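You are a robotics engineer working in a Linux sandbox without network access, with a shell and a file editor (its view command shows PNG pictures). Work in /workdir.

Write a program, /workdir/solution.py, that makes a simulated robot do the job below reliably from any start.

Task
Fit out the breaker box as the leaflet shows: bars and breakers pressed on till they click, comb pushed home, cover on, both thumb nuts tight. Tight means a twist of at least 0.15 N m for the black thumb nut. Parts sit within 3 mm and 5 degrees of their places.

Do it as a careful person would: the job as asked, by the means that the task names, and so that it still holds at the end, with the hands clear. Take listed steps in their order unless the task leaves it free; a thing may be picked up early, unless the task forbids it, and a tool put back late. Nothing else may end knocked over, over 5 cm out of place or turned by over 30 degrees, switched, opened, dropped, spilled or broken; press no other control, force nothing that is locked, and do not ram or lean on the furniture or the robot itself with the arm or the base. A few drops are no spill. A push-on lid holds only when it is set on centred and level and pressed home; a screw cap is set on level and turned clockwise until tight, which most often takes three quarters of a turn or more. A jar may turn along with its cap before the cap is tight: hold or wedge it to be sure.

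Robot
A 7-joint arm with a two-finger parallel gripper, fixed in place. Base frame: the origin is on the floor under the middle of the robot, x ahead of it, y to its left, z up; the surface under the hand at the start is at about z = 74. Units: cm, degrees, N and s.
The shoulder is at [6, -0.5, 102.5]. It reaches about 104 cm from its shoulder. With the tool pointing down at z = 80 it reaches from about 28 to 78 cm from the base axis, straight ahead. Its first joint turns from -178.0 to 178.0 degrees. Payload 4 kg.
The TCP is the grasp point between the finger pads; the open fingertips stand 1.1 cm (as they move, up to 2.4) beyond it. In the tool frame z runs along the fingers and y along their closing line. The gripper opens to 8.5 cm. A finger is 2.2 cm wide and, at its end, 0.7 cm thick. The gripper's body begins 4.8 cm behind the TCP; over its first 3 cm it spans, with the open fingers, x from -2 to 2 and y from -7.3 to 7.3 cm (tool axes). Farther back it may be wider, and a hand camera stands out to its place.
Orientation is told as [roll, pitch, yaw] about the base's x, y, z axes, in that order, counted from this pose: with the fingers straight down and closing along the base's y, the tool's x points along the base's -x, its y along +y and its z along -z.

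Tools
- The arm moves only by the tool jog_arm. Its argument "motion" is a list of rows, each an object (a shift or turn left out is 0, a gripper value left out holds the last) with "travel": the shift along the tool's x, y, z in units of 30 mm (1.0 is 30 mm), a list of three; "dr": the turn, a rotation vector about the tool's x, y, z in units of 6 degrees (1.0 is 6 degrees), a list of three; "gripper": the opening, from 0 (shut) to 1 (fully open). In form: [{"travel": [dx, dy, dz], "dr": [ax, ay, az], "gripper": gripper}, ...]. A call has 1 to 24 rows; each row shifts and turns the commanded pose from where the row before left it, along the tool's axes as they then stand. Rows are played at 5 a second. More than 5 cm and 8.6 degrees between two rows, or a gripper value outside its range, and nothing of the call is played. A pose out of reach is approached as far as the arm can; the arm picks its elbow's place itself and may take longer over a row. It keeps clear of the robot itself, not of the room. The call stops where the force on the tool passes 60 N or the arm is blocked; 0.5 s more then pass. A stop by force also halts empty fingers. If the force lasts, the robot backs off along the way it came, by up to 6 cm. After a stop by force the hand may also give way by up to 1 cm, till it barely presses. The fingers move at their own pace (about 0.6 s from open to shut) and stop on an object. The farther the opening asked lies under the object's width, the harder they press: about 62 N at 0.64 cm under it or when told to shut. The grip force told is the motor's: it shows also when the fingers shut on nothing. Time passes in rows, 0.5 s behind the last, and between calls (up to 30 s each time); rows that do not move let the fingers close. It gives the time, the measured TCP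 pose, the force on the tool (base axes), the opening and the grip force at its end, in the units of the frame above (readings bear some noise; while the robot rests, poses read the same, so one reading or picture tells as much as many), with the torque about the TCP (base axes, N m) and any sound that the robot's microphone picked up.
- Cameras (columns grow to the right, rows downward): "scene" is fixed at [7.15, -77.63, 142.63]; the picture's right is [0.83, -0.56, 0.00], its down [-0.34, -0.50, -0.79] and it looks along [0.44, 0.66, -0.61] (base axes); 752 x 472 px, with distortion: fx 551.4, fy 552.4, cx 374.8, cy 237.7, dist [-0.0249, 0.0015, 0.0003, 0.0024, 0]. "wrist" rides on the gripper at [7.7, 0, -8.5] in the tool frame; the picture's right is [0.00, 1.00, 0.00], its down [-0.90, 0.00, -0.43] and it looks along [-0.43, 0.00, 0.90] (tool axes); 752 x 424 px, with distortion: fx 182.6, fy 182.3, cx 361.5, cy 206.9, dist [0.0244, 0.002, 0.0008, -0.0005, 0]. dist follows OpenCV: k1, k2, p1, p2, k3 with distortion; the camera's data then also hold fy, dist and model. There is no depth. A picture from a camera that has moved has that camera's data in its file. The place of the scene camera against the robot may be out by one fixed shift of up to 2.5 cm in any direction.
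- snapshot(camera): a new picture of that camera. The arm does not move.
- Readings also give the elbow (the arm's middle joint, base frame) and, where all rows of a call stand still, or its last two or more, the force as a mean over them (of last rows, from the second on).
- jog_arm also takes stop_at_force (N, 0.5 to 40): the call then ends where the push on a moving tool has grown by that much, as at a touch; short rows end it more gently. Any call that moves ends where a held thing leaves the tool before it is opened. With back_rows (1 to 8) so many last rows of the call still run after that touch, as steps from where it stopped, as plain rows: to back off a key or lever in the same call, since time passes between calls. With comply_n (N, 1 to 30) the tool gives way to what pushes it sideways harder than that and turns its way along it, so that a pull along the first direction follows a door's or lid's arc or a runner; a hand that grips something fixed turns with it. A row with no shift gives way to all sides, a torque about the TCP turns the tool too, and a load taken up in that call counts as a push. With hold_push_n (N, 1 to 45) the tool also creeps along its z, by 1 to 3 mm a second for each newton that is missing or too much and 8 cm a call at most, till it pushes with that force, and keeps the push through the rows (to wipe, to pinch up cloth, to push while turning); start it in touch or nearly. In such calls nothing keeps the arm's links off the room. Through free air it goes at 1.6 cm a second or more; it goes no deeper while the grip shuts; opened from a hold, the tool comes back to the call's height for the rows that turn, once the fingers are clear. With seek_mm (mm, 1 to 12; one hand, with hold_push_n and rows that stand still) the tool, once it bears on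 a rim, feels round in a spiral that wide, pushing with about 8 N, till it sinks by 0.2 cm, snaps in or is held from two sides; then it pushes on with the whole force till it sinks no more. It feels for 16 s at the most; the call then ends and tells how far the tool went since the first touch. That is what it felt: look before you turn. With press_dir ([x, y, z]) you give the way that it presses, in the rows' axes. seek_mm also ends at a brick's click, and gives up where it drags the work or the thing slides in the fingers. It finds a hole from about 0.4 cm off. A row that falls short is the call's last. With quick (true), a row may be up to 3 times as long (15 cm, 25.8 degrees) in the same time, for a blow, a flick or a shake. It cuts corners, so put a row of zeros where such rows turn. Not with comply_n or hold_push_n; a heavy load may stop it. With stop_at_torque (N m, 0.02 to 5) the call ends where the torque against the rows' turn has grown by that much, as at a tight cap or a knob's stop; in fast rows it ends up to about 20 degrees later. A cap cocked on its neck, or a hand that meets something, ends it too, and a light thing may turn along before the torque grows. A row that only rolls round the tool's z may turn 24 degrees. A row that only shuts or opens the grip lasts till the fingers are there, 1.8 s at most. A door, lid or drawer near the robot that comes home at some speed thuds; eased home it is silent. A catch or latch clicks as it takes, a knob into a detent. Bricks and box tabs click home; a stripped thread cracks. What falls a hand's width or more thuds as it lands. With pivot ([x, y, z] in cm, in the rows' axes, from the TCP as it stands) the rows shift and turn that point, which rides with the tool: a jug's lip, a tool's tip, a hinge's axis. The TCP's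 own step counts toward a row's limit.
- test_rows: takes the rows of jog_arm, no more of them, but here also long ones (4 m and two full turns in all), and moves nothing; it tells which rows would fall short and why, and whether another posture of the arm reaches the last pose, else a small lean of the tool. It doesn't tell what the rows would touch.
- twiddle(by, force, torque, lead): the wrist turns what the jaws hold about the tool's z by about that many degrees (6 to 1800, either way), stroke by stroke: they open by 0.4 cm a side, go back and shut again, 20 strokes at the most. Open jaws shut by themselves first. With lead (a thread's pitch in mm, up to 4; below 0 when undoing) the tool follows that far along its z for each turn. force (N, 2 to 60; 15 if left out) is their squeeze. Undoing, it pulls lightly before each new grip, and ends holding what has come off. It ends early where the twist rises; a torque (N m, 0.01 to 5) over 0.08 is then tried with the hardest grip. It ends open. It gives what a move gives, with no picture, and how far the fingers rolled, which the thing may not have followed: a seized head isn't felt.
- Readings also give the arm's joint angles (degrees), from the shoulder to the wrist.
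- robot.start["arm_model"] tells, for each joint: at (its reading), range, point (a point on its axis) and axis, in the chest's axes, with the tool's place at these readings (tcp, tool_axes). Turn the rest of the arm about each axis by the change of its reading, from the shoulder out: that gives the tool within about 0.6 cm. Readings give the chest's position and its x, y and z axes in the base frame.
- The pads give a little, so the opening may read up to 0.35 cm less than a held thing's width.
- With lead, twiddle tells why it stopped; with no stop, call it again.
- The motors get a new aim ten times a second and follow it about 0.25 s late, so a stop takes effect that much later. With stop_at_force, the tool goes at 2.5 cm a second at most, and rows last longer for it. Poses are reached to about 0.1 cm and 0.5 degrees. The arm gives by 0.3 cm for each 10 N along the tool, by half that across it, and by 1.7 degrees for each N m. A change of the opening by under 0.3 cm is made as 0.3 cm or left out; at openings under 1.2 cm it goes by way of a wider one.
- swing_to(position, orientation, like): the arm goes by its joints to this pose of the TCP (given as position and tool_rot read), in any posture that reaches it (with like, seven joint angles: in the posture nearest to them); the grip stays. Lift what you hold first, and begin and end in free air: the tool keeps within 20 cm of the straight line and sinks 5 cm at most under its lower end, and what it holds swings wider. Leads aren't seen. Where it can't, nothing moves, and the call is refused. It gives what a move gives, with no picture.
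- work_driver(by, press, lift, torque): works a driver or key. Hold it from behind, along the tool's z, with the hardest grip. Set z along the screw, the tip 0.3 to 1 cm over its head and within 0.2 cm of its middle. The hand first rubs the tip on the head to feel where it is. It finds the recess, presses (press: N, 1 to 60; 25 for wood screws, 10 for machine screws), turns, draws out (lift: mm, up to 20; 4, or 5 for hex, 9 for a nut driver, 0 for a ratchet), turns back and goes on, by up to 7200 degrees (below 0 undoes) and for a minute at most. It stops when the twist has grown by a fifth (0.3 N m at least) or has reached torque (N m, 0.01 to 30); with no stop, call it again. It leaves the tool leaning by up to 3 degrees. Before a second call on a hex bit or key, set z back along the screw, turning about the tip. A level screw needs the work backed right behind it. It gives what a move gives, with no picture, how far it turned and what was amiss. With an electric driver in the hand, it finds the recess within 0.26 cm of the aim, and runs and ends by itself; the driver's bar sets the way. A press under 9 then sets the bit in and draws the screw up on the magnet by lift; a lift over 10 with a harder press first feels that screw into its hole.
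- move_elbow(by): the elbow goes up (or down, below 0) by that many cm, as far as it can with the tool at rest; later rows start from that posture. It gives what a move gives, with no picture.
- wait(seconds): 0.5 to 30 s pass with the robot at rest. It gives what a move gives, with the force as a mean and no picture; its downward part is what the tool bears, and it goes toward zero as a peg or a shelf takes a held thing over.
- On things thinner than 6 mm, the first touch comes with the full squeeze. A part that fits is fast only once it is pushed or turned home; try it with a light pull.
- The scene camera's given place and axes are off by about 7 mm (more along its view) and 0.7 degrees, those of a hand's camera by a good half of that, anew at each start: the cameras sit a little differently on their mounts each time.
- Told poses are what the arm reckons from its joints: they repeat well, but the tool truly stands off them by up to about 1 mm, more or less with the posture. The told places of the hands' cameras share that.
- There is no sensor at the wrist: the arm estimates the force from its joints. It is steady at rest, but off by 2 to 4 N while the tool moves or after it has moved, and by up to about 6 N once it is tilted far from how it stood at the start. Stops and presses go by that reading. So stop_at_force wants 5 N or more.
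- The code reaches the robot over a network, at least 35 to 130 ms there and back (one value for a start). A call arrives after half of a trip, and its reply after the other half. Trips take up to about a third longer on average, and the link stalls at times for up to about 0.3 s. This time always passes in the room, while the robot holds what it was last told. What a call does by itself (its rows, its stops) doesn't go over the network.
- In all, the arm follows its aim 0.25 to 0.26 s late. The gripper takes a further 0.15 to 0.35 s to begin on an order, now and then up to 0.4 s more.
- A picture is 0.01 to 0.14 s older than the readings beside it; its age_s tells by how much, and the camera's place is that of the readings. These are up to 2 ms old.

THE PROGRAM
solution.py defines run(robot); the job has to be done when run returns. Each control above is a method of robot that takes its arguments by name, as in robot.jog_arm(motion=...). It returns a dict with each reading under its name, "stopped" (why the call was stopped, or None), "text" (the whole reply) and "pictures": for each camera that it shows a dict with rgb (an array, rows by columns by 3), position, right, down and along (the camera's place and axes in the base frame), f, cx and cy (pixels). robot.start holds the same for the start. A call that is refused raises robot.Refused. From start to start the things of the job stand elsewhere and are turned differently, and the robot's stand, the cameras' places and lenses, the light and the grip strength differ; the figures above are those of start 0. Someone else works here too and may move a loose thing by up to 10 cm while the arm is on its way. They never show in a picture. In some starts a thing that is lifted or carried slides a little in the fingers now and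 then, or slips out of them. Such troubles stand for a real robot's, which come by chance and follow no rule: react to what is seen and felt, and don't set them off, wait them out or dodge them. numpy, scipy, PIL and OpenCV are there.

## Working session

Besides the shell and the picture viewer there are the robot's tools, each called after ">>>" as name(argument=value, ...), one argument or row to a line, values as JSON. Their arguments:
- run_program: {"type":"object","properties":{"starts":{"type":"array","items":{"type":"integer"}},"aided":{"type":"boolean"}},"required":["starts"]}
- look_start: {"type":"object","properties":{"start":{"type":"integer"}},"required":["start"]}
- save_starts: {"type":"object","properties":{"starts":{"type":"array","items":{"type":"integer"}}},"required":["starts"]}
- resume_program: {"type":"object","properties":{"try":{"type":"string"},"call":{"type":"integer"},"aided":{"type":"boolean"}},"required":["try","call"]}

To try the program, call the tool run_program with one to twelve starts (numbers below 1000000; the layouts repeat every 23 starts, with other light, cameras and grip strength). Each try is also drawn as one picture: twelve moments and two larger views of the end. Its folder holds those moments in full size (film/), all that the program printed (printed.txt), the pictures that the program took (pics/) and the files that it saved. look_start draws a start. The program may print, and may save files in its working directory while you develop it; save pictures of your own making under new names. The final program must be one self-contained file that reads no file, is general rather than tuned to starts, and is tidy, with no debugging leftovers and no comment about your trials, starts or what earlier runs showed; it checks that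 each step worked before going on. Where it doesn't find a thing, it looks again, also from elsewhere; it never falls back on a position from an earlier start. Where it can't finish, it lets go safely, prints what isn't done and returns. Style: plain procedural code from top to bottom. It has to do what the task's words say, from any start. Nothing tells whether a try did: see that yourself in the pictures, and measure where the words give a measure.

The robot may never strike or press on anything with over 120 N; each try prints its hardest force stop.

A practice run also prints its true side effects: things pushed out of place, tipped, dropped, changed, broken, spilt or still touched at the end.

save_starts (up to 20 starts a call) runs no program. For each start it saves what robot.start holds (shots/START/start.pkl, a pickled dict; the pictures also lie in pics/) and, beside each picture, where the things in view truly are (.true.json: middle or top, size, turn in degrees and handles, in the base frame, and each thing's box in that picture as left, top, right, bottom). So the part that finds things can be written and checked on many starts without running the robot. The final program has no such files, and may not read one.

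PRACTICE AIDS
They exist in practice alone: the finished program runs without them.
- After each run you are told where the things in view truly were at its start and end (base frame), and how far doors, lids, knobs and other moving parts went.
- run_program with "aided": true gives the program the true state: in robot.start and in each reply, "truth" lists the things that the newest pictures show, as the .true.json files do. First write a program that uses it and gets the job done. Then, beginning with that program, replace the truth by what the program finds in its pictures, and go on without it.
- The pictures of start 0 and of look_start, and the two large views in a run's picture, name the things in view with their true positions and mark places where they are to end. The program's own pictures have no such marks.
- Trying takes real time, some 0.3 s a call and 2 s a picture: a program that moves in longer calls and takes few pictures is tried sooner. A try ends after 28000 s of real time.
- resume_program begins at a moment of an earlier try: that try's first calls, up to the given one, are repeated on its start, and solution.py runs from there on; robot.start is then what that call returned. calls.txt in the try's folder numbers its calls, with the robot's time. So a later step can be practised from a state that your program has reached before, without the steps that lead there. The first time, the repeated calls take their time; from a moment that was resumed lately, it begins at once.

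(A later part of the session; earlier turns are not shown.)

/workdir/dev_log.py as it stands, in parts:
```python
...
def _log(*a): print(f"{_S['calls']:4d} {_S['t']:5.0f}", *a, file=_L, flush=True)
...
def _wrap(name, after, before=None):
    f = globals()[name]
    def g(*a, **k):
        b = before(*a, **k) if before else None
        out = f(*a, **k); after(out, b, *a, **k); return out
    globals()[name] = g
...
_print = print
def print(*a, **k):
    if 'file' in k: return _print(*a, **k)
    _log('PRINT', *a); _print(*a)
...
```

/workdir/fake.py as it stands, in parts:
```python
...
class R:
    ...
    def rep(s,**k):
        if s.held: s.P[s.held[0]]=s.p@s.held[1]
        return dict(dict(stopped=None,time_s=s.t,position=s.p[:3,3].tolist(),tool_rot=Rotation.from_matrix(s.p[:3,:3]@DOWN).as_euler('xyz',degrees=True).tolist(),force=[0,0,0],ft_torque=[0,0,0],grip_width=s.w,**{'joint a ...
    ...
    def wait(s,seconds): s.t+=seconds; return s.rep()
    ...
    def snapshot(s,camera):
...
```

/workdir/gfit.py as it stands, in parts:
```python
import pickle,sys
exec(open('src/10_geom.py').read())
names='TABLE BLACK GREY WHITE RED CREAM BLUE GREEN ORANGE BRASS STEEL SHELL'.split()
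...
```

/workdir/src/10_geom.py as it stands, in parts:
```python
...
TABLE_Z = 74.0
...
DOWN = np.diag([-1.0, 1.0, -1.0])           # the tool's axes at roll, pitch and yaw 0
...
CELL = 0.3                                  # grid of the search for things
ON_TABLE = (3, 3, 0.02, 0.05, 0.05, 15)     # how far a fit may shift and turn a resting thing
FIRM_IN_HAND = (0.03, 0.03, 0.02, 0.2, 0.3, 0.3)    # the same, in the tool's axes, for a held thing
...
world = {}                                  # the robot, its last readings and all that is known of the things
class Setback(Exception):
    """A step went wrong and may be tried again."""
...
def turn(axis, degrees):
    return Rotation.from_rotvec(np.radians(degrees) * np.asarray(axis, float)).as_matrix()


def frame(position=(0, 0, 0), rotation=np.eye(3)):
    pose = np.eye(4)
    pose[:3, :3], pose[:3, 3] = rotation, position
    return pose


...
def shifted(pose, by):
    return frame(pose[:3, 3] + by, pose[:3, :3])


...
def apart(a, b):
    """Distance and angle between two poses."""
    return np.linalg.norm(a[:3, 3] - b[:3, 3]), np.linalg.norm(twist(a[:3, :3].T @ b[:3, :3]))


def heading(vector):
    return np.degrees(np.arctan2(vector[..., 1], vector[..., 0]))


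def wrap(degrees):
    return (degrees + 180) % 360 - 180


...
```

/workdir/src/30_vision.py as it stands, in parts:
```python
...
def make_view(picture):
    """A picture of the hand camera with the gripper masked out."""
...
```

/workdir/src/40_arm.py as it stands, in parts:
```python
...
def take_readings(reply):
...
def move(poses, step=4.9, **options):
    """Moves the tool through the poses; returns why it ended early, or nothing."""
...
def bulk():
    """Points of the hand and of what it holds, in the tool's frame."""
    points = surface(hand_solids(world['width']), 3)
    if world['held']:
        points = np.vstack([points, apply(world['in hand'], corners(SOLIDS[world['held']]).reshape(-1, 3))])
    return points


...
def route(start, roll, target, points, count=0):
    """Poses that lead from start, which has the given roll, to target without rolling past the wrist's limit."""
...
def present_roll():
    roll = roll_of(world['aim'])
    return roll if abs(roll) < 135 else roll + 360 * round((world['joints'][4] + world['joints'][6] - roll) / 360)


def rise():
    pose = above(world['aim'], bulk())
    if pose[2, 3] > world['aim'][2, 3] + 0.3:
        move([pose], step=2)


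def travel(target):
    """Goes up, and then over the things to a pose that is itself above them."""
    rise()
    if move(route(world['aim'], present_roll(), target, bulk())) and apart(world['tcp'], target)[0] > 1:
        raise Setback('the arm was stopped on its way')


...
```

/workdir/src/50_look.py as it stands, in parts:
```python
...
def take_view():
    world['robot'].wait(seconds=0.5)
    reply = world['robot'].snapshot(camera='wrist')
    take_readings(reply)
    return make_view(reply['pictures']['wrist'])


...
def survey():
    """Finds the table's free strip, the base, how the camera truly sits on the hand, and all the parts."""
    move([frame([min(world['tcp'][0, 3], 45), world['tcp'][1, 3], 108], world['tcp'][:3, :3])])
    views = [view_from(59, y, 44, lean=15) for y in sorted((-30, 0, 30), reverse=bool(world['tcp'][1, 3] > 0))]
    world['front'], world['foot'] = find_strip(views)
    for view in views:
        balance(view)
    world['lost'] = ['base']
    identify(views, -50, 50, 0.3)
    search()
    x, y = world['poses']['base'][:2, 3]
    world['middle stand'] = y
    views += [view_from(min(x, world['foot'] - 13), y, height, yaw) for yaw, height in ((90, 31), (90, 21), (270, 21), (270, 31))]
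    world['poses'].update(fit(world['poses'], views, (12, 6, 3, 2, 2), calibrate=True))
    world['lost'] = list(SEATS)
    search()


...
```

```bash
cd /workdir && cat build.py dev_log.py fake.py; ls runs | tail -30
```

```text
"""build.py [final] [until=NAME] [resume=RUN:NAME]"""
import sys,glob,pickle,base64,zlib
a=dict((x.split('=')+[''])[:2] for x in sys.argv[1:])
s=''.join(open(f).read() for f in sorted(glob.glob('src/*.py')))
if 'final' not in a:
    s+=open('dev_log.py').read()+f"_UNTIL = {a.get('until')!r}\n_RESUME = None\n"
    if 'resume' in a:
        r,n=a['resume'].split(':'); st=pickle.load(open(f'runs/{r}/looks.pkl','rb'))['states'][n]; print('resume at call',st[0])
        s+=f"import base64 as _b, zlib as _z\n_RESUME = _pk.loads(_z.decompress(_b.b64decode({base64.b64encode(zlib.compress(pickle.dumps(st)))!r})))\n"
open('solution.py','w').write(s); compile(s,'solution.py','exec')


# ======== development logging (never part of the final file)
import pickle as _pk, time as _time, traceback as _tb
_L = open('log.txt', 'w'); _S = {'calls': 0, 't': 0, 'pics': 0, 'looks': [], 'truth': [], 'states': {}}
def _log(*a): print(f"{_S['calls']:4d} {_S['t']:5.0f}", *a, file=_L, flush=True)
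def _r(v, n=2): return ' '.join(f"{x:.{n}f}" for x in np.ravel(v))
def _six(p): return _r(p[:3, 3]) + ' /' + _r(twist(p[:3, :3]), 1)
class _Robot:
    def __init__(s, r): s.r = r; s.start = r.start; s.Refused = r.Refused
    def __getattr__(s, k):
        def call(**kw):
            rep = getattr(s.r, k)(**kw); _S['calls'] += 1; _S['t'] = rep.get('time_s', _S['t'])
            if k == 'snapshot': _S['pics'] += 1; _S['truth'] = rep.get('truth', []); _S['pic'] = rep['pictures']['wrist']
            if k == 'twiddle': _log('twiddle', kw, rep['stopped'], rep.get('fingers rolled'), rep.get('strokes'), rep['position'], rep['tool_rot'], rep['ft_torque'])
            if k == 'test_rows' and 'would fall short' in rep: _log('short', len(kw['motion']), str(rep['would fall short'])[:150])
            if k == 'jog_arm' and (rep['stopped'] and 'changed by as much' not in rep['stopped'] or any('out of reach' in q for q in rep)): _log('STOP', rep['stopped'], [(q, rep[q]) for q in rep if 'out of reach' in q], rep['position'], rep['joint angles'], rep['force'])
            if rep.get('heard'): _log('heard', rep['heard'], 'F', rep['force'])
            return rep
        return call
_TN = {'base': 'base', 'cover': 'cover', 'comb': 'comb', 'blue bar': 'blue', 'green bar': 'green', 'main switch': 'red', 'earth leakage unit': 'leak', 'white breaker': 'white', 'black breaker': 'black b'}
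def _true(name, pose):
    key = _TN.get(name) or ('nut' if 'nut' in name else 'grey'); c = middle_of(name, pose) if name != 'base' else apply(pose, [0, 0, 3.8])
    ts = [t for t in _S['truth'] if key in t['name']]
    if not ts: return ''
    t = min(ts, key=lambda t: np.linalg.norm(c - t['centre']))
    return f"err[{_r(c - t['centre'])}" + (f" {wrap(2 * (heading(pose[:3, 0]) - t['yaw'])) / 2:.0f}" if 'nut' not in name and abs(pose[2, 0]) < .5 else '') + ']'
def _wrap(name, after, before=None):
    f = globals()[name]
    def g(*a, **k):
        b = before(*a, **k) if before else None
        out = f(*a, **k); after(out, b, *a, **k); return out
    globals()[name] = g
def _state(): return {k: (dict(v) if isinstance(v, dict) else list(v) if isinstance(v, list) else v) for k, v in world.items() if k != 'robot'}
def _view_after(view, b):
    _S['looks'].append(dict(world=_state(), base=SOLIDS['base'], pic={k: v for k, v in _S['pic'].items() if k != 'rgb'}, png=cv2.imencode('.webp', _S['pic']['rgb'][:320], [cv2.IMWRITE_WEBP_QUALITY, 101])[1], truth=_S['truth'], call=_S['calls'], asked=_S.pop('asked', None))); _S['view'] = view
_wrap('take_view', _view_after)
def _look_before(*names): _S['asked'] = names; return len(_S['looks'])
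def _look_after(ok, i, *names):
    old = _S['looks'][i]['world']; out = []
    if ok:
        for n in ([old['held']] if old['held'] else []) + list(names):
            d = inverse(old['tcp']) @ world['poses'][n] @ inverse(old['poses'][n]) @ old['tcp']; p = inverse(old['poses'][n]) @ world['poses'][n]
            q, e = support(n, world['poses'][n], [_S['view']]); out.append(f"{n}{'*' if n == old['held'] else ''} q{q:.2f}/{e} d[{_six(p)}] {_true(n, world['poses'][n])}")
    _log(f'look#{i}', ok, ' | '.join(out))
_wrap('look', _look_after, _look_before)
_wrap('find', lambda out, b, name, *a: _log('find', name, f'q{out[0]:.2f}', _r(middle_of(name, out[1]), 1) + ' up ' + _r(out[1][2, :3], 0) + f' yaw {heading(out[1][:3, 0]):.0f}' if out[1] is not None else ''))
_wrap('search', lambda *a: None, lambda: world['lost'] and _log('SEARCH', world['lost']))
_wrap('survey', lambda *a: _log('survey', _r([world['front'], world['foot']], 1), 'mount', _six(world['mount'])))
_wrap('lower', lambda out, b, pose, force=7: _log(f'lower {out:.2f} F', _r(world['force'], 0), 'xy', _r((world['tcp'] - pose)[:2, 3])))
_wrap('rub', lambda *a: _log('rub z', _r(world['tcp'][2, 3] - a[1]), 'F', _r(world['force'], 0)), lambda o: world['tcp'][2, 3])
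_wrap('press_till_click', lambda out, b: _log('press', out, 'sank', _r(b - world['tcp'][2, 3]), 'F', _r(world['force'], 0), 'at', _six(inverse(world['poses']['base']) @ world['poses'][world['held']]) if world['held'] else ''), lambda: world['tcp'][2, 3])
_wrap('set_fingers', lambda out, b, w: w == 0 and _log('shut', world['width']))
def _grip_before(s):
    a = world['poses'][s['name']] @ s['pick']; b = s['place'] @ s['tool'] if 'place' in s else a
    _log(f"GRIP {s['name']} w{s['width']:.1f} at {_r(a[:3, 3], 0)} t{tilt_of(a):.0f} r{roll_of(a):.0f} > {'seat' if s.get('seat') is not None else _r(b[:3, 3], 0)} t{tilt_of(b):.0f} r{roll_of(b):.0f}")
_wrap('grip', lambda *a: None, _grip_before)
def _part_before(name): _S['states'][name] = (_S['calls'], _state(), SOLIDS['base']); _log('=====', name)
_wrap('fit_part', lambda *a: None, _part_before)
_print = print
def print(*a, **k):
    if 'file' in k: return _print(*a, **k)
    _log('PRINT', *a); _print(*a)
_run = run
def run(robot):
    global survey, SEATS
    t0 = _time.time()
    try:
        if _RESUME:
            def survey():
                aim = _RESUME[1]['aim']; world.update(_RESUME[1]); SOLIDS['base'] = _RESUME[2]; _S['calls'] = _RESUME[0]
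            part = fit_part
            globals()['fit_part'] = lambda name: part(name) if name in world['poses'] else None
        if _UNTIL:
            part2 = fit_part; names = list(SEATS)
            globals()['fit_part'] = lambda name: part2(name) if names.index(name) <= names.index(_UNTIL) else None
        _run(_Robot(robot))
    except Exception:
        _log(_tb.format_exc()); _print(_tb.format_exc()[-400:])
    finally:
        _log('END real', round(_time.time() - t0), 'cpu', round(_time.process_time()))
        _pk.dump({'looks': _S['looks'], 'states': _S['states']}, open('looks.pkl', 'wb'))
"""A kinematic stand-in that replays a survey's finds; only to catch plain errors."""
import pickle,sys,os
src=open('solution.py').read(); os.makedirs('/tmp/fk',exist_ok=True); w=pickle.load(open(f'runs/021_start{sys.argv[1]}/found.pkl','rb')); L=pickle.load(open(f'runs/021_start{sys.argv[1]}/views.pkl','rb')); st=pickle.load(open('shots/0/start.pkl','rb')); os.chdir('/tmp/fk')
exec(compile(src,'/workdir/solution.py','exec'))
class R:
    class Refused(Exception): pass
    def __init__(s):
        s.start=st; s.p=frame(st['position'],DOWN); s.w=8.5; s.t=0; s.P=dict(w['poses']); s.held=None; s.tw=0
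    def rep(s,**k):
        if s.held: s.P[s.held[0]]=s.p@s.held[1]
        return dict(dict(stopped=None,time_s=s.t,position=s.p[:3,3].tolist(),tool_rot=Rotation.from_matrix(s.p[:3,:3]@DOWN).as_euler('xyz',degrees=True).tolist(),force=[0,0,0],ft_torque=[0,0,0],grip_width=s.w,**{'joint angles':[0,0,0,0,0,0,float(roll_of(s.p))]}),**k)
    def jog_arm(s,motion,**k):
        assert 1<=len(motion)<=24; fr=sys._getframe; heard={}
        names=[]; f=fr()
        while f: names.append(f); f=f.f_back
        for r in motion:
            t=3*np.array(r.get('travel',[0,0,0])); d=6*np.array(r.get('dr',[0,0,0])); assert np.linalg.norm(t)<=5 and np.linalg.norm(d)<=8.6
            s.p=s.p@nudge(np.r_[t,d]); s.t+=.2 if 'stop_at_force' not in k else max(.2,np.linalg.norm(t)/2.5)
            if spare_reach(s.p)<0: _log('FAKE out of reach',s.p[:3,3])
            if 'gripper' in r:
                s.w=8.5*r['gripper']; g=[f for f in names if f.f_code.co_name=='grip' and 'step' in f.f_locals]
                if s.held: n=s.held[0]; s.P[n]=world['poses'][n]
                s.held=None
                if s.w==0 and g: q=g[0].f_locals['step']; s.w=q['width']; s.held=(q['name'],inverse(q['tool']))
        if any(f.f_code.co_name=='press_till_click' for f in names):
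            heard={'heard':'snap'}; n=s.held and s.held[0]
            if n: s.P[n]=s.P['base']@frame(SEATS[n]); s.held=None
        if any(f.f_code.co_name=='push_comb' for f in names) and k.get('stop_at_force')==9: s.P['comb']=world['poses']['comb']=s.P['base']@frame(SEATS['comb'])
        s.t+=.5; return s.rep(**heard)
    def wait(s,seconds): s.t+=seconds; return s.rep()
    def test_rows(s,motion): assert len(motion)<=24,len(motion); return {}
    def twiddle(s,**k): s.tw+=1; s.held=None; return s.rep(stopped=None if s.tw%2 else 'rose to the torque asked for')
    def snapshot(s,camera):
        d=dict(L[0]); c=inverse(d['tcp'])@frame(d['position'],np.column_stack([d['right'],d['down'],d['along']])); c=s.p@c
        d.update(position=c[:3,3],right=c[:3,0],down=c[:3,1],along=c[:3,2]); v,u=np.mgrid[0:320,0:752]
        x,y=(u-d['cx'])/d['f'],(v-d['cy'])/d['fy']; x0,y0=x,y
        for i in range(6): r2=x*x+y*y; g=1+d['dist'][0]*r2+d['dist'][1]*r2*r2; x,y=(x0-2*d['dist'][2]*x*y-d['dist'][3]*(r2+2*x*x))/g,(y0-d['dist'][2]*(r2+2*y*y)-2*d['dist'][3]*x*y)/g
        rays=np.stack([x,y,x*0+1],-1).reshape(-1,3)@c[:3,:3].T; out=[]
        for part in np.array_split(rays,12):
            dep,own,paint,nor=cast(c[:3,3],part,[(MODELS[n],p) for n,p in s.P.items()]); col=PAINTS[paint]*(.7+.3*nor[:,2:]); gx=c[0,3]+part[:,0]*(74-c[2,3])/np.minimum(part[:,2],-1e-3)
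            col[(own<0)&(gx<w['xe'])]=[.6,.4,.2]; col[(own<0)&(gx>w['xf'])]=[1.5,1.35,1.1]; out.append(col)
        im=np.zeros((424,752,3),np.uint8); im[:320]=cv2.GaussianBlur((np.vstack(out).reshape(320,752,3)*150).clip(0,255).astype(np.float32),(0,0),.7); d['rgb']=im
        return s.rep(pictures={'wrist':d})
run(R())
010_start0
011_start0
012_start0
013_start0
014_start0
015_start0
016_start0
017_start0
018_start0
019_start0
020_start0
020_start20
021_start24
021_start25
021_start26
021_start27
021_start28
021_start29
021_start30
021_start34
021_start37
021_start40
021_start43
021_start44
022_start23
022_start26
022_start29
022_start32
022_start43
022_start44
```

```bash
cd /workdir && python3 - <<'E'
import pickle,numpy as np
for i in range(23):
    s=pickle.load(open(f'shots/{i}/start.pkl','rb'))
    print(i,s['position'],s['joint angles'],s['elbow'], round(np.degrees(np.arctan2(s['position'][1],s['position'][0])),0))
print(s['arm_model'])
E
cat runs/022_start44/log.txt | head -30; cat runs/022_start44/calls.txt | head
```

```text
0 [52.98, 16.5, 107.27] [-2.0, 30.7, -39.2, 66.9, 18.8, 88.4, 146.5] [27.09, -1.41, 138.8] 17.0
1 [33.49, -31.53, 104.7] [-48.7, 15.5, 0.6, 88.1, -0.2, 76.3, -130.7] [13.02, -8.82, 142.99] -43.0
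2 [48.05, -25.39, 100.08] [-14.1, 28.0, 27.6, 80.6, -13.0, 74.6, -137.6] [25.2, -5.5, 139.5] -28.0
3 [40.5, 32.44, 102.03] [37.7, 24.2, -8.3, 80.7, 3.5, 75.3, 133.9] [19.91, 10.1, 140.92] 39.0
4 [44.19, -12.77, 107.05] [0.2, 12.9, 24.2, 88.0, -5.3, 80.1, -155.5] [15.69, -0.61, 143.41] -16.0
5 [24.11, 39.12, 102.08] [64.8, 18.3, -0.3, 89.1, 0.2, 72.8, 115.0] [12.1, 11.7, 142.4] 58.0
6 [41.73, 10.1, 106.92] [-37.7, 24.8, -78.0, 91.2, 24.4, 83.9, 138.1] [18.91, -11.3, 140.89] 14.0
7 [51.96, -15.75, 101.74] [6.0, 28.7, 41.0, 79.8, -18.7, 78.5, -144.8] [26.5, 1.5, 139.18] -17.0
8 [28.67, 38.5, 100.93] [58.6, 20.7, -1.0, 87.8, 0.3, 71.5, 120.3] [14.18, 12.39, 141.8] 53.0
9 [34.0, 31.01, 104.62] [46.4, 15.5, -1.8, 88.3, 0.4, 76.1, 131.8] [14.1, 7.71, 142.99] 42.0
10 [39.71, 23.15, 110.07] [15.3, 14.9, -25.7, 80.7, 6.4, 85.8, 139.4] [16.3, 2.2, 143.19] 30.0
11 [45.36, -14.07, 108.82] [2.3, 15.1, 30.0, 82.6, -7.5, 84.2, -152.4] [17.3, -0.2, 143.01] -17.0
12 [45.86, 2.99, 105.07] [-39.0, 23.8, -63.0, 89.4, 21.4, 80.0, 154.3] [18.2, -11.1, 141.2] 4.0
13 [45.89, 2.02, 103.3] [-41.0, 25.4, -64.3, 91.8, 23.2, 77.7, 153.8] [18.61, -12.18, 140.71] 3.0
14 [42.6, -17.22, 109.62] [-0.3, 13.2, 32.8, 83.8, -7.2, 85.0, -147.0] [16.0, -0.71, 143.4] -22.0
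15 [30.48, 34.43, 109.96] [60.0, 14.9, 7.6, 79.3, -1.9, 86.0, 127.5] [11.9, 9.11, 143.11] 48.0
16 [51.2, -18.24, 104.88] [-1.0, 26.7, 34.7, 75.0, -15.0, 82.8, -145.2] [25.2, -0.99, 139.89] -20.0
17 [45.7, -29.45, 102.84] [-21.8, 27.0, 24.3, 76.2, -11.0, 79.1, -134.1] [23.69, -7.72, 139.8] -33.0
18 [43.7, 13.45, 99.79] [-16.6, 22.5, -50.2, 96.6, 18.3, 69.4, 142.0] [20.8, -5.2, 141.52] 17.0
19 [37.33, 26.84, 107.72] [32.3, 14.5, -10.7, 84.2, 2.7, 81.6, 136.9] [15.12, 5.09, 143.3] 36.0
20 [37.77, 26.25, 101.09] [28.4, 17.0, -14.6, 93.7, 4.5, 69.9, 136.1] [16.91, 5.31, 142.78] 35.0
21 [45.36, 9.96, 110.02] [-30.7, 26.5, -71.6, 80.4, 25.1, 90.6, 141.4] [21.2, -10.2, 140.4] 12.0
22 [44.51, 31.14, 103.56] [35.3, 26.5, -5.8, 74.1, 2.6, 79.6, 139.1] [21.59, 10.41, 140.2] 35.0
{'at': [35.3, 26.47, -5.76, 74.06, 2.64, 79.56, 139.08], 'range': [[-175.0, 175.0], [-126.0, 126.0], [-175.0, 175.0], [2.0, 145.0], [-175.0, 175.0], [-117.0, 117.0], [-175.0, 175.0]], 'point': [[6.0, 0.0, -12.84], [6.31, -0.44, 0.0], [14.33, 4.46, 18.83], [21.57, 10.36, 37.69], [36.65, 24.28, 33.96], [44.51, 31.12, 32.04], [44.51, 31.13, 15.3]], 'axis': [[0.0, 0.0, 1.0], [-0.5779, 0.8161, 0.0], [-0.3638, -0.2576, -0.8952], [-0.6483, 0.7601, 0.0447], [-0.7431, -0.6444, 0.1807], [-0.6552, 0.7554, -0.0006], [-0.0008, 0.0, 1.0]], 'slides': [False, False, False, False, False, False, False], 'tcp': [44.52, 31.13, 1.09], 'tool_axes': [[-1.0, -0.0004, -0.0008], [-0.0004, 1.0, 0.0], [0.0008, 0.0, -1.0]]}
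   3     8 STOP None [('out of reach, approached as far as the arm can', 'row 5 (row 5: joint 1 at its end (1 is at the shoulder); short by 1.0 cm and 6.0 degrees)')] [53.35, 28.18, 107.88] [175.3, -47.1, 91.5, 72.5, 61.5, 95.7, -57.3] [1.5, 1.4, -0.3]
   3     8 PRINT Stopped: the arm was stopped on its way
   3     8 PRINT Not done: blue bar, green bar, main switch, earth leakage unit, white breaker, first grey breaker, second grey breaker, black breaker, comb, cover, first nut, second nut
   4     9 STOP None [('out of reach, approached as far as the arm can', 'row 2 (row 2: joint 1 at its end (1 is at the shoulder); short by 2.2 cm and 5.0 degrees)')] [53.34, 28.09, 105.69] [175.6, -48.5, 94.3, 71.8, 58.8, 94.8, -52.0] [0.6, 1.7, 1.1]
   4     9 PRINT The hand is not clear: the arm was stopped on its way
   4     9 END real 22 cpu 0
1 1.0 s jog_arm
2 6.3 s jog_arm
3 8.0 s jog_arm
4 8.9 s jog_arm
```

```bash
cd /workdir && python3 - <<'E'
import re
def sub(f,a,b):
    s=open(f).read(); assert s.count(a)==1,(f,a,s.count(a)); open(f,'w').write(s.replace(a,b))
sub('src/50_look.py',"""    world['robot'].wait(seconds=0.5)
    reply = world['robot'].snapshot(camera='wrist')
    take_readings(reply)
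    return make_view(reply['pictures']['wrist'])""","""    take_readings(world['robot'].wait(seconds=0.5))
    return make_view(world['robot'].snapshot(camera='wrist')['pictures']['wrist'])""")
sub('src/50_look.py',"""    move([frame([min(world['tcp'][0, 3], 45), world['tcp'][1, 3], 108], world['tcp'][:3, :3])])
""","""    unwind()
""")
sub('src/40_arm.py','''def travel(target):
    """Goes up, and then over the things to a pose that is itself above them."""
    rise()
    if move(route(world['aim'], present_roll(), target, bulk())) and apart(world['tcp'], target)[0] > 1:
        raise Setback('the arm was stopped on its way')
''','''def unwind():
    """Goes high up and swings to a posture with the elbow up and all joints far from their ends."""
    x, y, z = world['aim'][:3, 3]
    move([shifted(world['aim'], [min(0, 50 - x), 0, max(0, TABLE_Z + 28 - z)])])
    position = np.array([46, np.clip(y, -30, 30), TABLE_Z + 32])
    yaw = float(heading(position))
    take_readings(world['robot'].swing_to(position=position.tolist(), orientation=[0, 0, wrap(yaw + 180)],
                                          like=[yaw, 20, 0, 80, 0, 80, 0]))
    world['aim'] = world['tcp']


def travel(target):
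    """Goes up, and then over the things to a pose that is itself above them."""
    for _ in range(2):
        rise()
        if not move(route(world['aim'], present_roll(), target, bulk())) or apart(world['tcp'], target)[0] < 1:
            return
        rise()
        unwind()
    raise Setback('the arm was stopped on its way')
''')
sub('src/10_geom.py',"ON_TABLE = (3, 3, 0.02, 0.05, 0.05, 15)     #","ON_TABLE = (3, 3, 0.003, 0.01, 0.01, 15)    #")
sub('dev_log.py',"            if k == 'snapshot':","            if 'joint angles' in rep: _print(_S['calls'], k, len(kw.get('motion', [])), _S['t'], rep['position'], rep['tool_rot'], rep['joint angles'], rep['force'], rep['grip_width'], file=_J, flush=True)\n            if k == 'snapshot':")
sub('dev_log.py',"_L = open('log.txt', 'w');","_L = open('log.txt', 'w'); _J = open('joints.txt', 'w');")
sub('dev_log.py',"_wrap('survey',","_wrap('unwind', lambda *a: _log('unwind', world['joints']))\n_wrap('survey',")
sub('fake.py',"    def wait(s,seconds)","    def swing_to(s,position,orientation,like): s.p=frame(position,turn(Z,orientation[2])@DOWN); return s.rep()\n    def wait(s,seconds)")
sub('fake.py',"force=[0,0,0],","force=[0,0,0],elbow=[0,0,0],")
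sub('fake.py',"return s.rep(pictures={'wrist':d})","return dict(pictures={'wrist':d})")
E
export OMP_NUM_THREADS=1 OPENBLAS_NUM_THREADS=1; python3 build.py until="green bar" && timeout 400 python3 fake.py 43; tail -20 /tmp/fk/log.txt | cut -c1-200
```

```text
 131   164 lower 0.00 F 0 0 0 xy -0.00 0.00
 135   167 GRIP green bar w5.6 at 62 35 76 t55 r105 > 63 31 76 t35 r34
 139   170 look#24 True green bar q0.90/49 d[-0.00 -0.00 0.06 /-0.0 0.0 0.0] 
 141   176 lower 0.00 F 0 0 0 xy -0.00 0.00
 142   177 shut 5.6
 146   183 look#25 True green bar* q0.95/74 d[0.00 0.02 -0.01 /-0.1 -0.0 -0.0] 
 147   187 lower 0.00 F 0 0 0 xy -0.00 -0.00
 151   190 GRIP green bar w1.4 at 64 32 77 t0 r-57 > seat t0 r104
 156   195 look#26 True green bar q0.94/78 d[-0.01 0.00 -0.00 /0.0 -0.0 0.2] 
 158   200 lower 0.00 F 0 0 0 xy -0.00 0.00
 159   200 shut 1.4
 163   208 look#27 True green bar* q0.91/55 d[0.01 -0.00 0.00 /0.0 0.1 -0.0]  | base q0.91/482 d[0.00 0.00 0.00 /-0.0 0.0 -0.1] 
 165   212 lower -0.00 F 0 0 0 xy -0.00 0.00
 167   212 look#28 True green bar* q0.84/52 d[0.00 0.00 0.00 /0.0 0.0 -0.0]  | base q0.91/591 d[0.02 0.00 0.00 /-0.0 0.0 -0.0] 
 171   216 lower 0.00 F 0 0 0 xy 0.00 0.00
 172   219 rub z -0.25 F 0 0 0
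 173   220 heard snap F [0, 0, 0]
 174   221 heard snap F [0, 0, 0]
 174   221 press True sank 0.78 F 0 0 0 at 3.50 6.30 -0.23 /-0.0 -0.0 -0.0
 177   227 END real 30 cpu 30
```

>>> run_program(
  starts=[23,26,29,43,44,32],
  aided=true,
)

```text
start 23: the program ran to its end; ended at 267 s after 168 calls; force stops 0; side effects: none; picture: runs/023_start23/film.png
truly, at the start (base frame, cm): breaker box base middle [57.6, -17.8, 77.8], turned -94.0 degrees; orange comb busbar middle [49.7, 29.7, 74.8], turned -12.0 degrees; breaker box cover middle [58.5, -45.0, 76.7], turned -90.0 degrees; red main switch middle [62.0, 2.4, 77.5], turned -86.0 degrees; earth leakage unit middle [61.7, 9.8, 77.5], turned -82.0 degrees; white breaker middle [49.8, 12.1, 77.5], turned -96.0 degrees; grey breaker middle [54.5, -3.2, 77.5], turned -84.0 degrees; grey breaker middle [51.7, 22.1, 77.5], turned -92.0 degrees; black breaker middle [50.9, 5.8, 77.5], turned -90.0 degrees; blue neutral bar middle [62.5, 33.3, 74.7], turned 179.0 degrees; green earth bar middle [60.8, 22.9, 74.7], turned -112.0 degrees; black thumb nut middle [45.4, -26.1, 74.7], turned 73.0 degrees; black thumb nut middle [47.2, -33.2, 74.7], turned 113.0 degrees
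truly, at the end (base frame, cm): breaker box base middle [57.6, -17.8, 77.8], turned -94.0 degrees; orange comb busbar middle [49.7, 29.7, 74.8], turned -12.0 degrees; breaker box cover middle [58.5, -45.0, 76.7], turned -90.0 degrees; red main switch middle [62.0, 2.4, 77.5], turned -86.0 degrees; earth leakage unit middle [61.7, 9.8, 77.5], turned -82.0 degrees; white breaker middle [49.8, 12.1, 77.5], turned -96.0 degrees; grey breaker middle [54.5, -3.2, 77.5], turned -84.0 degrees; grey breaker middle [51.7, 22.1, 77.5], turned -92.0 degrees; black breaker middle [50.9, 5.8, 77.5], turned -90.0 degrees; blue neutral bar middle [64.1, -13.7, 76.3], turned -94.0 degrees; green earth bar middle [63.6, -21.7, 76.3], turned 86.0 degrees; black thumb nut middle [45.4, -26.1, 74.7], turned 73.0 degrees; black thumb nut middle [47.2, -33.2, 74.7], turned 113.0 degrees; leaflet middle [77.4, -14.0, 87.3], turned -90.0 degrees; leaflet middle [77.6, -59.0, 87.3], turned 90.0 degrees
Trying again: the place for the green bar was not free
Trying again: the place for the green bar was not free
Trying again: it slipped out of the fingers

start 26: the program ran to its end; ended at 291 s after 169 calls; force stops 0; side effects: none; picture: runs/023_start26/film.png
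truly, at the start (base frame, cm): breaker box base middle [62.6, -10.0, 77.8], turned -91.0 degrees; orange comb busbar middle [67.4, 39.4, 74.8], turned -106.0 degrees; breaker box cover middle [62.1, -42.1, 76.7], turned -92.0 degrees; red main switch middle [67.5, 9.4, 77.5], turned -76.0 degrees; earth leakage unit middle [67.7, 22.9, 75.8], turned -117.0 degrees; white breaker middle [55.8, 19.9, 77.5], turned -90.0 degrees; grey breaker middle [56.9, 6.2, 77.5], turned -77.0 degrees; grey breaker middle [54.1, 27.7, 77.5], turned -88.0 degrees; black breaker middle [55.5, 11.9, 77.5], turned -100.0 degrees; blue neutral bar middle [60.1, 35.3, 74.7], turned 81.0 degrees; green earth bar middle [57.2, 43.9, 74.7], turned 98.0 degrees; black thumb nut middle [50.6, -5.3, 74.7], turned 37.0 degrees; black thumb nut middle [67.9, -27.8, 74.7], turned -87.0 degrees
truly, at the end (base frame, cm): breaker box base middle [62.6, -10.0, 77.8], turned -91.0 degrees; orange comb busbar middle [67.4, 39.4, 74.8], turned -106.0 degrees; breaker box cover middle [62.1, -42.1, 76.7], turned -92.0 degrees; red main switch middle [67.5, 9.4, 77.5], turned -76.0 degrees; earth leakage unit middle [67.7, 22.9, 75.8], turned -117.0 degrees; white breaker middle [55.8, 19.9, 77.5], turned -90.0 degrees; grey breaker middle [56.9, 6.2, 77.5], turned -77.0 degrees; grey breaker middle [54.1, 27.7, 77.5], turned -88.0 degrees; black breaker middle [55.5, 11.9, 77.5], turned -100.0 degrees; blue neutral bar middle [68.9, -5.7, 76.3], turned -91.0 degrees; green earth bar middle [68.7, -13.7, 76.3], turned -91.0 degrees; black thumb nut middle [50.6, -5.3, 74.7], turned 37.0 degrees; black thumb nut middle [67.9, -27.8, 74.7], turned -87.0 degrees; leaflet middle [82.4, -9.0, 87.3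], turned -90.0 degrees

start 29: the program ran to its end; ended at 432 s after 268 calls; force stops 0; side effects: none; picture: runs/023_start29/film.png
truly, at the start (base frame, cm): breaker box base middle [56.8, 0.0, 77.8], turned -87.0 degrees; orange comb busbar middle [62.7, 33.4, 74.8], turned -85.0 degrees; breaker box cover middle [58.5, -30.0, 76.7], turned -90.0 degrees; red main switch middle [62.9, 17.9, 77.5], turned -100.0 degrees; earth leakage unit middle [62.5, 23.9, 77.5], turned -89.0 degrees; white breaker middle [49.2, 29.7, 77.5], turned -87.0 degrees; grey breaker middle [51.1, 18.4, 77.5], turned -80.0 degrees; grey breaker middle [53.6, 36.3, 77.5], turned -102.0 degrees; black breaker middle [52.0, 22.5, 77.5], turned -90.0 degrees; blue neutral bar middle [45.9, 24.4, 74.7], turned -91.0 degrees; green earth bar middle [49.5, 43.2, 74.7], turned 30.0 degrees; black thumb nut middle [44.9, -7.2, 74.7], turned -18.0 degrees; black thumb nut middle [47.0, -20.7, 74.7], turned 28.0 degrees
truly, at the end (base frame, cm): breaker box base middle [56.8, 0.0, 77.8], turned -87.0 degrees; orange comb busbar middle [62.7, 33.4, 74.8], turned -85.0 degrees; breaker box cover middle [58.5, -30.0, 76.7], turned -90.0 degrees; red main switch middle [62.9, 17.9, 77.5], turned -100.0 degrees; earth leakage unit middle [62.5, 23.9, 77.5], turned -89.0 degrees; white breaker middle [49.2, 29.7, 77.5], turned -87.0 degrees; grey breaker middle [51.1, 18.4, 77.5], turned -80.0 degrees; grey breaker middle [53.6, 36.3, 77.5], turned -102.0 degrees; black breaker middle [52.3, 22.5, 77.5], turned -91.0 degrees; blue neutral bar middle [62.8, 4.8, 76.3], turned -86.0 degrees; green earth bar middle [63.2, -3.2, 76.3], turned -88.0 degrees; black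 thumb nut middle [44.9, -7.2, 74.7], turned -18.0 degrees; black thumb nut middle [47.0, -20.7, 74.7], turned 28.0 degrees; leaflet middle [78.1, 0.4, 87.3], turned -89.0 degrees
Trying again: the fingers missed the blue bar
Trying again: the place for the blue bar was not free
Trying again: the green bar did not click

start 43: the program ran to its end; ended at 407 s after 253 calls; force stops 0; side effects: none; picture: runs/023_start43/film.png
truly, at the start (base frame, cm): breaker box base middle [73.5, -14.0, 77.8], turned -90.0 degrees; orange comb busbar middle [65.5, 25.0, 74.8], turned 7.0 degrees; breaker box cover middle [70.8, -47.4, 76.7], turned 95.0 degrees; red main switch middle [77.0, 2.4, 77.5], turned -93.0 degrees; earth leakage unit middle [77.0, 11.2, 77.5], turned -116.0 degrees; white breaker middle [66.0, 12.9, 77.5], turned -101.0 degrees; grey breaker middle [66.8, 2.0, 77.5], turned -95.0 degrees; grey breaker middle [64.9, 18.1, 77.5], turned -75.0 degrees; black breaker middle [65.1, 6.2, 77.5], turned -95.0 degrees; blue neutral bar middle [66.6, 32.7, 74.7], turned 100.0 degrees; green earth bar middle [74.2, 21.7, 74.7], turned 95.0 degrees; black thumb nut middle [69.6, -29.6, 74.7], turned 101.0 degrees; black thumb nut middle [62.1, -27.9, 74.7], turned 97.0 degrees
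truly, at the end (base frame, cm): breaker box base middle [66.1, -13.8, 77.8], turned -90.0 degrees; orange comb busbar middle [65.5, 25.0, 74.8], turned 7.0 degrees; breaker box cover middle [70.8, -47.4, 76.7], turned 95.0 degrees; red main switch middle [77.0, 2.4, 77.5], turned -93.0 degrees; earth leakage unit middle [77.0, 11.2, 77.5], turned -116.0 degrees; white breaker middle [66.0, 12.9, 77.5], turned -101.0 degrees; grey breaker middle [66.8, 2.0, 77.5], turned -95.0 degrees; grey breaker middle [64.9, 18.1, 77.5], turned -75.0 degrees; black breaker middle [65.1, 6.2, 77.5], turned -95.0 degrees; blue neutral bar middle [72.3, -9.2, 76.3], turned -89.0 degrees; green earth bar middle [72.3, -17.2, 76.3], turned -88.0 degrees; black thumb nut middle [69.6, -29.6, 74.7], turned 101.0 degrees; black thumb nut middle [62.1, -27.9, 74.7], turned 97.0 degrees; leaflet middle [92.4, -14.0, 87.3], turned -90.0 degrees
Trying again: the blue bar did not click

start 44: the program ran to its end; ended at 253 s after 159 calls; force stops 0; side effects: none; picture: runs/023_start44/film.png
truly, at the start (base frame, cm): breaker box base middle [68.5, 6.0, 77.8], turned -90.0 degrees; orange comb busbar middle [73.5, 43.9, 74.8], turned -89.0 degrees; breaker box cover middle [65.9, -25.8, 76.7], turned -91.0 degrees; red main switch middle [71.9, 24.3, 77.5], turned -87.0 degrees; earth leakage unit middle [71.9, 29.8, 77.5], turned -93.0 degrees; white breaker middle [61.9, 33.1, 77.5], turned -81.0 degrees; grey breaker middle [60.9, 22.8, 77.5], turned -85.0 degrees; grey breaker middle [64.8, 40.4, 77.5], turned -69.0 degrees; black breaker middle [61.5, 27.7, 77.5], turned -98.0 degrees; blue neutral bar middle [57.0, 49.0, 74.7], turned -108.0 degrees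; green earth bar middle [73.1, 55.8, 74.7], turned 1.0 degrees; black thumb nut middle [57.0, -11.1, 74.7], turned 159.0 degrees; black thumb nut middle [56.5, 9.5, 74.7], turned -142.0 degrees
truly, at the end (base frame, cm): breaker box base middle [68.5, 6.0, 77.8], turned -90.0 degrees; orange comb busbar middle [73.5, 43.9, 74.8], turned -89.0 degrees; breaker box cover middle [65.9, -25.8, 76.7], turned -91.0 degrees; red main switch middle [71.9, 24.3, 77.5], turned -87.0 degrees; earth leakage unit middle [71.9, 29.8, 77.5], turned -93.0 degrees; white breaker middle [61.9, 33.1, 77.5], turned -81.0 degrees; grey breaker middle [60.9, 22.8, 77.5], turned -85.0 degrees; grey breaker middle [64.8, 40.4, 77.5], turned -69.0 degrees; black breaker middle [61.5, 27.7, 77.5], turned -98.0 degrees; blue neutral bar middle [74.7, 10.5, 76.3], turned -90.0 degrees; green earth bar middle [74.7, 2.5, 76.3], turned -90.0 degrees; black thumb nut middle [57.0, -11.1, 74.7], turned 159.0 degrees; black thumb nut middle [56.5, 9.5, 74.7], turned -142.0 degrees; leaflet middle [87.4, 6.0, 87.3], turned -90.0 degrees

start 32: the program ran to its end; ended at 262 s after 154 calls; force stops 0; side effects: none; picture: runs/023_start32/film.png
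truly, at the start (base frame, cm): breaker box base middle [63.5, -9.0, 77.8], turned -90.0 degrees; orange comb busbar middle [66.3, 34.0, 74.8], turned 127.0 degrees; breaker box cover middle [61.3, -39.9, 76.7], turned -95.0 degrees; red main switch middle [66.9, 9.2, 77.5], turned -87.0 degrees; earth leakage unit middle [67.4, 14.6, 77.5], turned -91.0 degrees; white breaker middle [54.3, 16.9, 77.5], turned -95.0 degrees; grey breaker middle [57.1, 8.2, 77.5], turned -104.0 degrees; grey breaker middle [55.6, 25.1, 77.5], turned -94.0 degrees; black breaker middle [57.0, 12.5, 77.5], turned -90.0 degrees; blue neutral bar middle [61.9, 45.2, 74.7], turned -178.0 degrees; green earth bar middle [55.1, 31.8, 74.7], turned -148.0 degrees; black thumb nut middle [50.9, 1.4, 74.7], turned 103.0 degrees; black thumb nut middle [52.9, -23.7, 74.7], turned 86.0 degrees; leaflet middle [83.4, -10.3, 87.3], turned -90.0 degrees
truly, at the end (base frame, cm): breaker box base middle [63.5, -9.0, 77.8], turned -90.0 degrees; orange comb busbar middle [66.3, 34.0, 74.8], turned 127.0 degrees; breaker box cover middle [61.3, -39.9, 76.7], turned -95.0 degrees; red main switch middle [66.9, 9.2, 77.5], turned -87.0 degrees; earth leakage unit middle [67.4, 14.6, 77.5], turned -91.0 degrees; white breaker middle [54.3, 16.9, 77.5], turned -95.0 degrees; grey breaker middle [57.1, 8.2, 77.5], turned -104.0 degrees; grey breaker middle [55.6, 25.1, 77.5], turned -94.0 degrees; black breaker middle [57.0, 12.5, 77.5], turned -90.0 degrees; blue neutral bar middle [69.7, -4.5, 76.3], turned -90.0 degrees; green earth bar middle [69.7, -12.5, 76.3], turned -91.0 degrees; black thumb nut middle [50.9, 1.4, 74.7], turned 103.0 degrees; black thumb nut middle [52.9, -23.7, 74.7],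 turned 86.0 degrees; leaflet middle [83.4, -10.3, 87.3], turned -90.0 degrees; hanging bar middle [106.0, -5.0, 74.7], turned 180.0 degrees; clear front pane middle [107.0, 6.7, 82.5], turned 180.0 degrees
```

```bash
cd /workdir; cut -c1-230 runs/023_start26/log.txt
```

```text
   2    10 unwind [ 4.8 14.  -8.1 87.9  2.  78.2 -3.4]
  11    19 find base q0.61 63.4 -11.0 77.8 up 0 0 1 yaw -91
  24    39 SEARCH ['blue bar', 'green bar', 'main switch', 'earth leakage unit', 'white breaker', 'first grey breaker', 'second grey breaker', 'black breaker', 'comb', 'cover', 'first nut', 'second nut']
  45    61 find cover q0.82 62.0 -42.3 76.8 up 0 0 1 yaw -92
  45    61 find comb q0.76 67.5 39.1 74.8 up -0 -0 1 yaw -106
  45    61 find main switch q0.77 67.5 9.2 77.5 up -0 -0 1 yaw -76
  45    61 find earth leakage unit q0.90 67.7 22.6 75.8 up 1 -0 0 yaw 114
  45    61 find blue bar q0.71 60.1 35.1 74.7 up -0 1 0 yaw 81
  45    61 find green bar q0.75 57.3 43.6 74.7 up 0 1 -0 yaw 99
  45    61 find first nut q0.72 50.6 -5.5 74.7 up -0 0 1 yaw 0
  45    61 find second nut q0.71 67.8 -28.0 74.7 up 0 -0 1 yaw -0
  45    61 find white breaker q0.76 55.8 19.7 77.6 up -0 -0 1 yaw -90
  45    61 find black breaker q0.74 55.5 11.7 77.6 up -0 -0 1 yaw -101
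  45    61 find first grey breaker q0.58 54.2 27.5 77.6 up -0 -0 1 yaw -88
  45    61 find second grey breaker q0.61 56.9 6.0 77.6 up 0 -0 1 yaw -77
  45    61 survey 48.9 73.8 mount -0.18 0.44 1.08 /-0.2 -0.2 0.2
  45    61 ===== blue bar
  47    61 GRIP blue bar w5.6 at 60 35 76 t0 r-40 > 60 37 76 t0 r89
  51    78 look#14 True blue bar q0.74/56 d[0.01 -0.00 0.02 /0.0 -0.1 -0.0] err[0.02 -0.20 0.00 -0]
  53    84 lower -0.03 F -0 1 -2 xy -0.02 -0.04
  54    86 shut 5.6
  58    93 look#15 True blue bar* q0.86/105 d[-0.00 -0.12 -0.13 /-3.4 -0.1 -0.1] err[0.18 -0.25 -0.02 -0]
  59    98 lower 0.09 F -0 1 1 xy 0.02 -0.02
  63   101 GRIP blue bar w5.6 at 59 38 76 t50 r-93 > 59 37 76 t40 r103
  68   111 look#16 True blue bar q0.64/52 d[0.06 -0.00 -0.00 /0.0 1.2 -0.0] err[0.08 -0.24 -0.00 1]
  70   119 lower 0.03 F -1 1 0 xy -0.01 -0.01
  71   120 shut 5.6
  76   130 look#17 True blue bar* q0.91/20 d[-0.00 -0.07 0.21 /0.4 -0.6 0.2] err[0.11 -0.23 0.11 -0]
  77   135 lower 0.24 F -1 2 2 xy 0.05 0.01
  81   138 GRIP blue bar w1.4 at 60 36 77 t0 r14 > seat t0 r-86
  86   145 look#18 True blue bar q0.69/76 d[-0.10 -0.02 -0.00 /-0.0 0.0 -0.3] err[-0.00 -0.28 -0.00 -0]
  88   150 lower -0.09 F -1 0 0 xy -0.05 -0.06
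  89   152 shut 1.4
  94   161 look#19 True blue bar* q0.74/60 d[0.04 0.02 -0.01 /-0.0 0.1 0.1] err[-0.01 -0.07 -0.07 0] | base q0.83/395 d[-0.03 -0.03 0.00 /-0.0 0.0 -0.0] err[-0.10 -0.24 0.00 -0]
  96   166 lower -0.01 F -0 1 -2 xy 0.01 0.01
  98   167 look#20 True blue bar* q0.66/65 d[0.03 -0.02 -0.00 /0.0 0.1 0.1] err[-0.02 -0.08 -0.09 -0] | base q0.80/566 d[0.03 -0.00 0.00 /-0.0 0.0 0.0] err[-0.10 -0.27 0.00 -0]
 102   172 lower 0.57 F -2 2 -1 xy -0.03 0.08
 103   175 rub z -0.07 F -2 3 3
 105   177 heard snap F [-10.8, 3.2, 22.7]
 106   178 press True sank 0.11 F -6 3 11 at -4.65 6.25 1.19 /0.1 0.3 0.3
 108   181 ===== green bar
 110   181 GRIP green bar w2.2 at 57 44 77 t0 r61 > 55 43 77 t0 r-98
 115   195 look#21 True green bar q0.73/58 d[0.03 -0.00 0.04 /0.0 -1.1 0.0] err[0.10 -0.25 -0.00 -0]
 117   201 lower -0.08 F -1 0 -1 xy 0.04 -0.03
 118   202 shut 2.2
 122   210 look#22 True green bar* q0.88/75 d[0.10 -0.05 0.06 /0.4 -0.6 0.9] err[0.07 -0.07 -0.07 -0]
 123   215 lower 0.12 F -0 -1 0 xy 0.01 -0.05
 127   217 GRIP green bar w5.6 at 54 42 76 t55 r-8 > 55 45 76 t35 r-84
 131   225 look#23 True green bar q0.73/39 d[0.03 -0.00 -0.20 /0.0 2.3 0.0] err[0.26 -0.06 -0.00 1]
 133   232 lower -0.04 F -2 -0 -1 xy 0.01 0.00
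 134   234 shut 5.6
 138   240 look#24 True green bar* q0.88/25 d[-0.01 0.04 0.20 /4.5 -1.9 0.3] err[0.17 -0.12 0.08 -0]
 139   245 lower 0.33 F 0 -0 -2 xy -0.04 0.05
 143   248 GRIP green bar w1.4 at 54 46 77 t0 r4 > seat t0 r100
 148   255 look#25 True green bar q0.74/76 d[0.14 -0.05 -0.00 /-0.0 -0.0 -0.6] err[0.01 -0.27 -0.00 0]
 150   261 lower -0.03 F -1 0 -1 xy 0.02 0.02
 151   262 shut 1.4
 155   268 look#26 True green bar* q0.53/53 d[0.04 -0.04 0.01 /0.1 0.2 0.1] err[-0.09 -0.28 -0.03 -0] | base q0.75/420 d[-0.01 0.00 0.00 /-0.0 0.0 -0.2] err[-0.10 -0.27 0.00 -0]
 157   273 lower -0.10 F -1 -0 -1 xy 0.15 0.00
 159   274 look#27 True green bar* q0.51/62 d[0.00 0.00 0.00 /0.0 -0.0 -0.0] err[-0.11 -0.30 0.02 -0] | base q0.71/632 d[-0.00 0.04 0.00 /-0.0 0.0 0.1] err[-0.06 -0.27 0.01 -0]
 163   279 lower 0.57 F -1 -0 -1 xy -0.04 -0.04
 164   282 rub z -0.02 F -4 -1 2
 165   283 heard snap F [-9.5, -0.6, 12.4]
 166   284 press True sank 0.12 F -7 0 7 at 3.54 6.18 1.23 /-0.3 0.0 0.0
 169   291 END real 916 cpu 28
```

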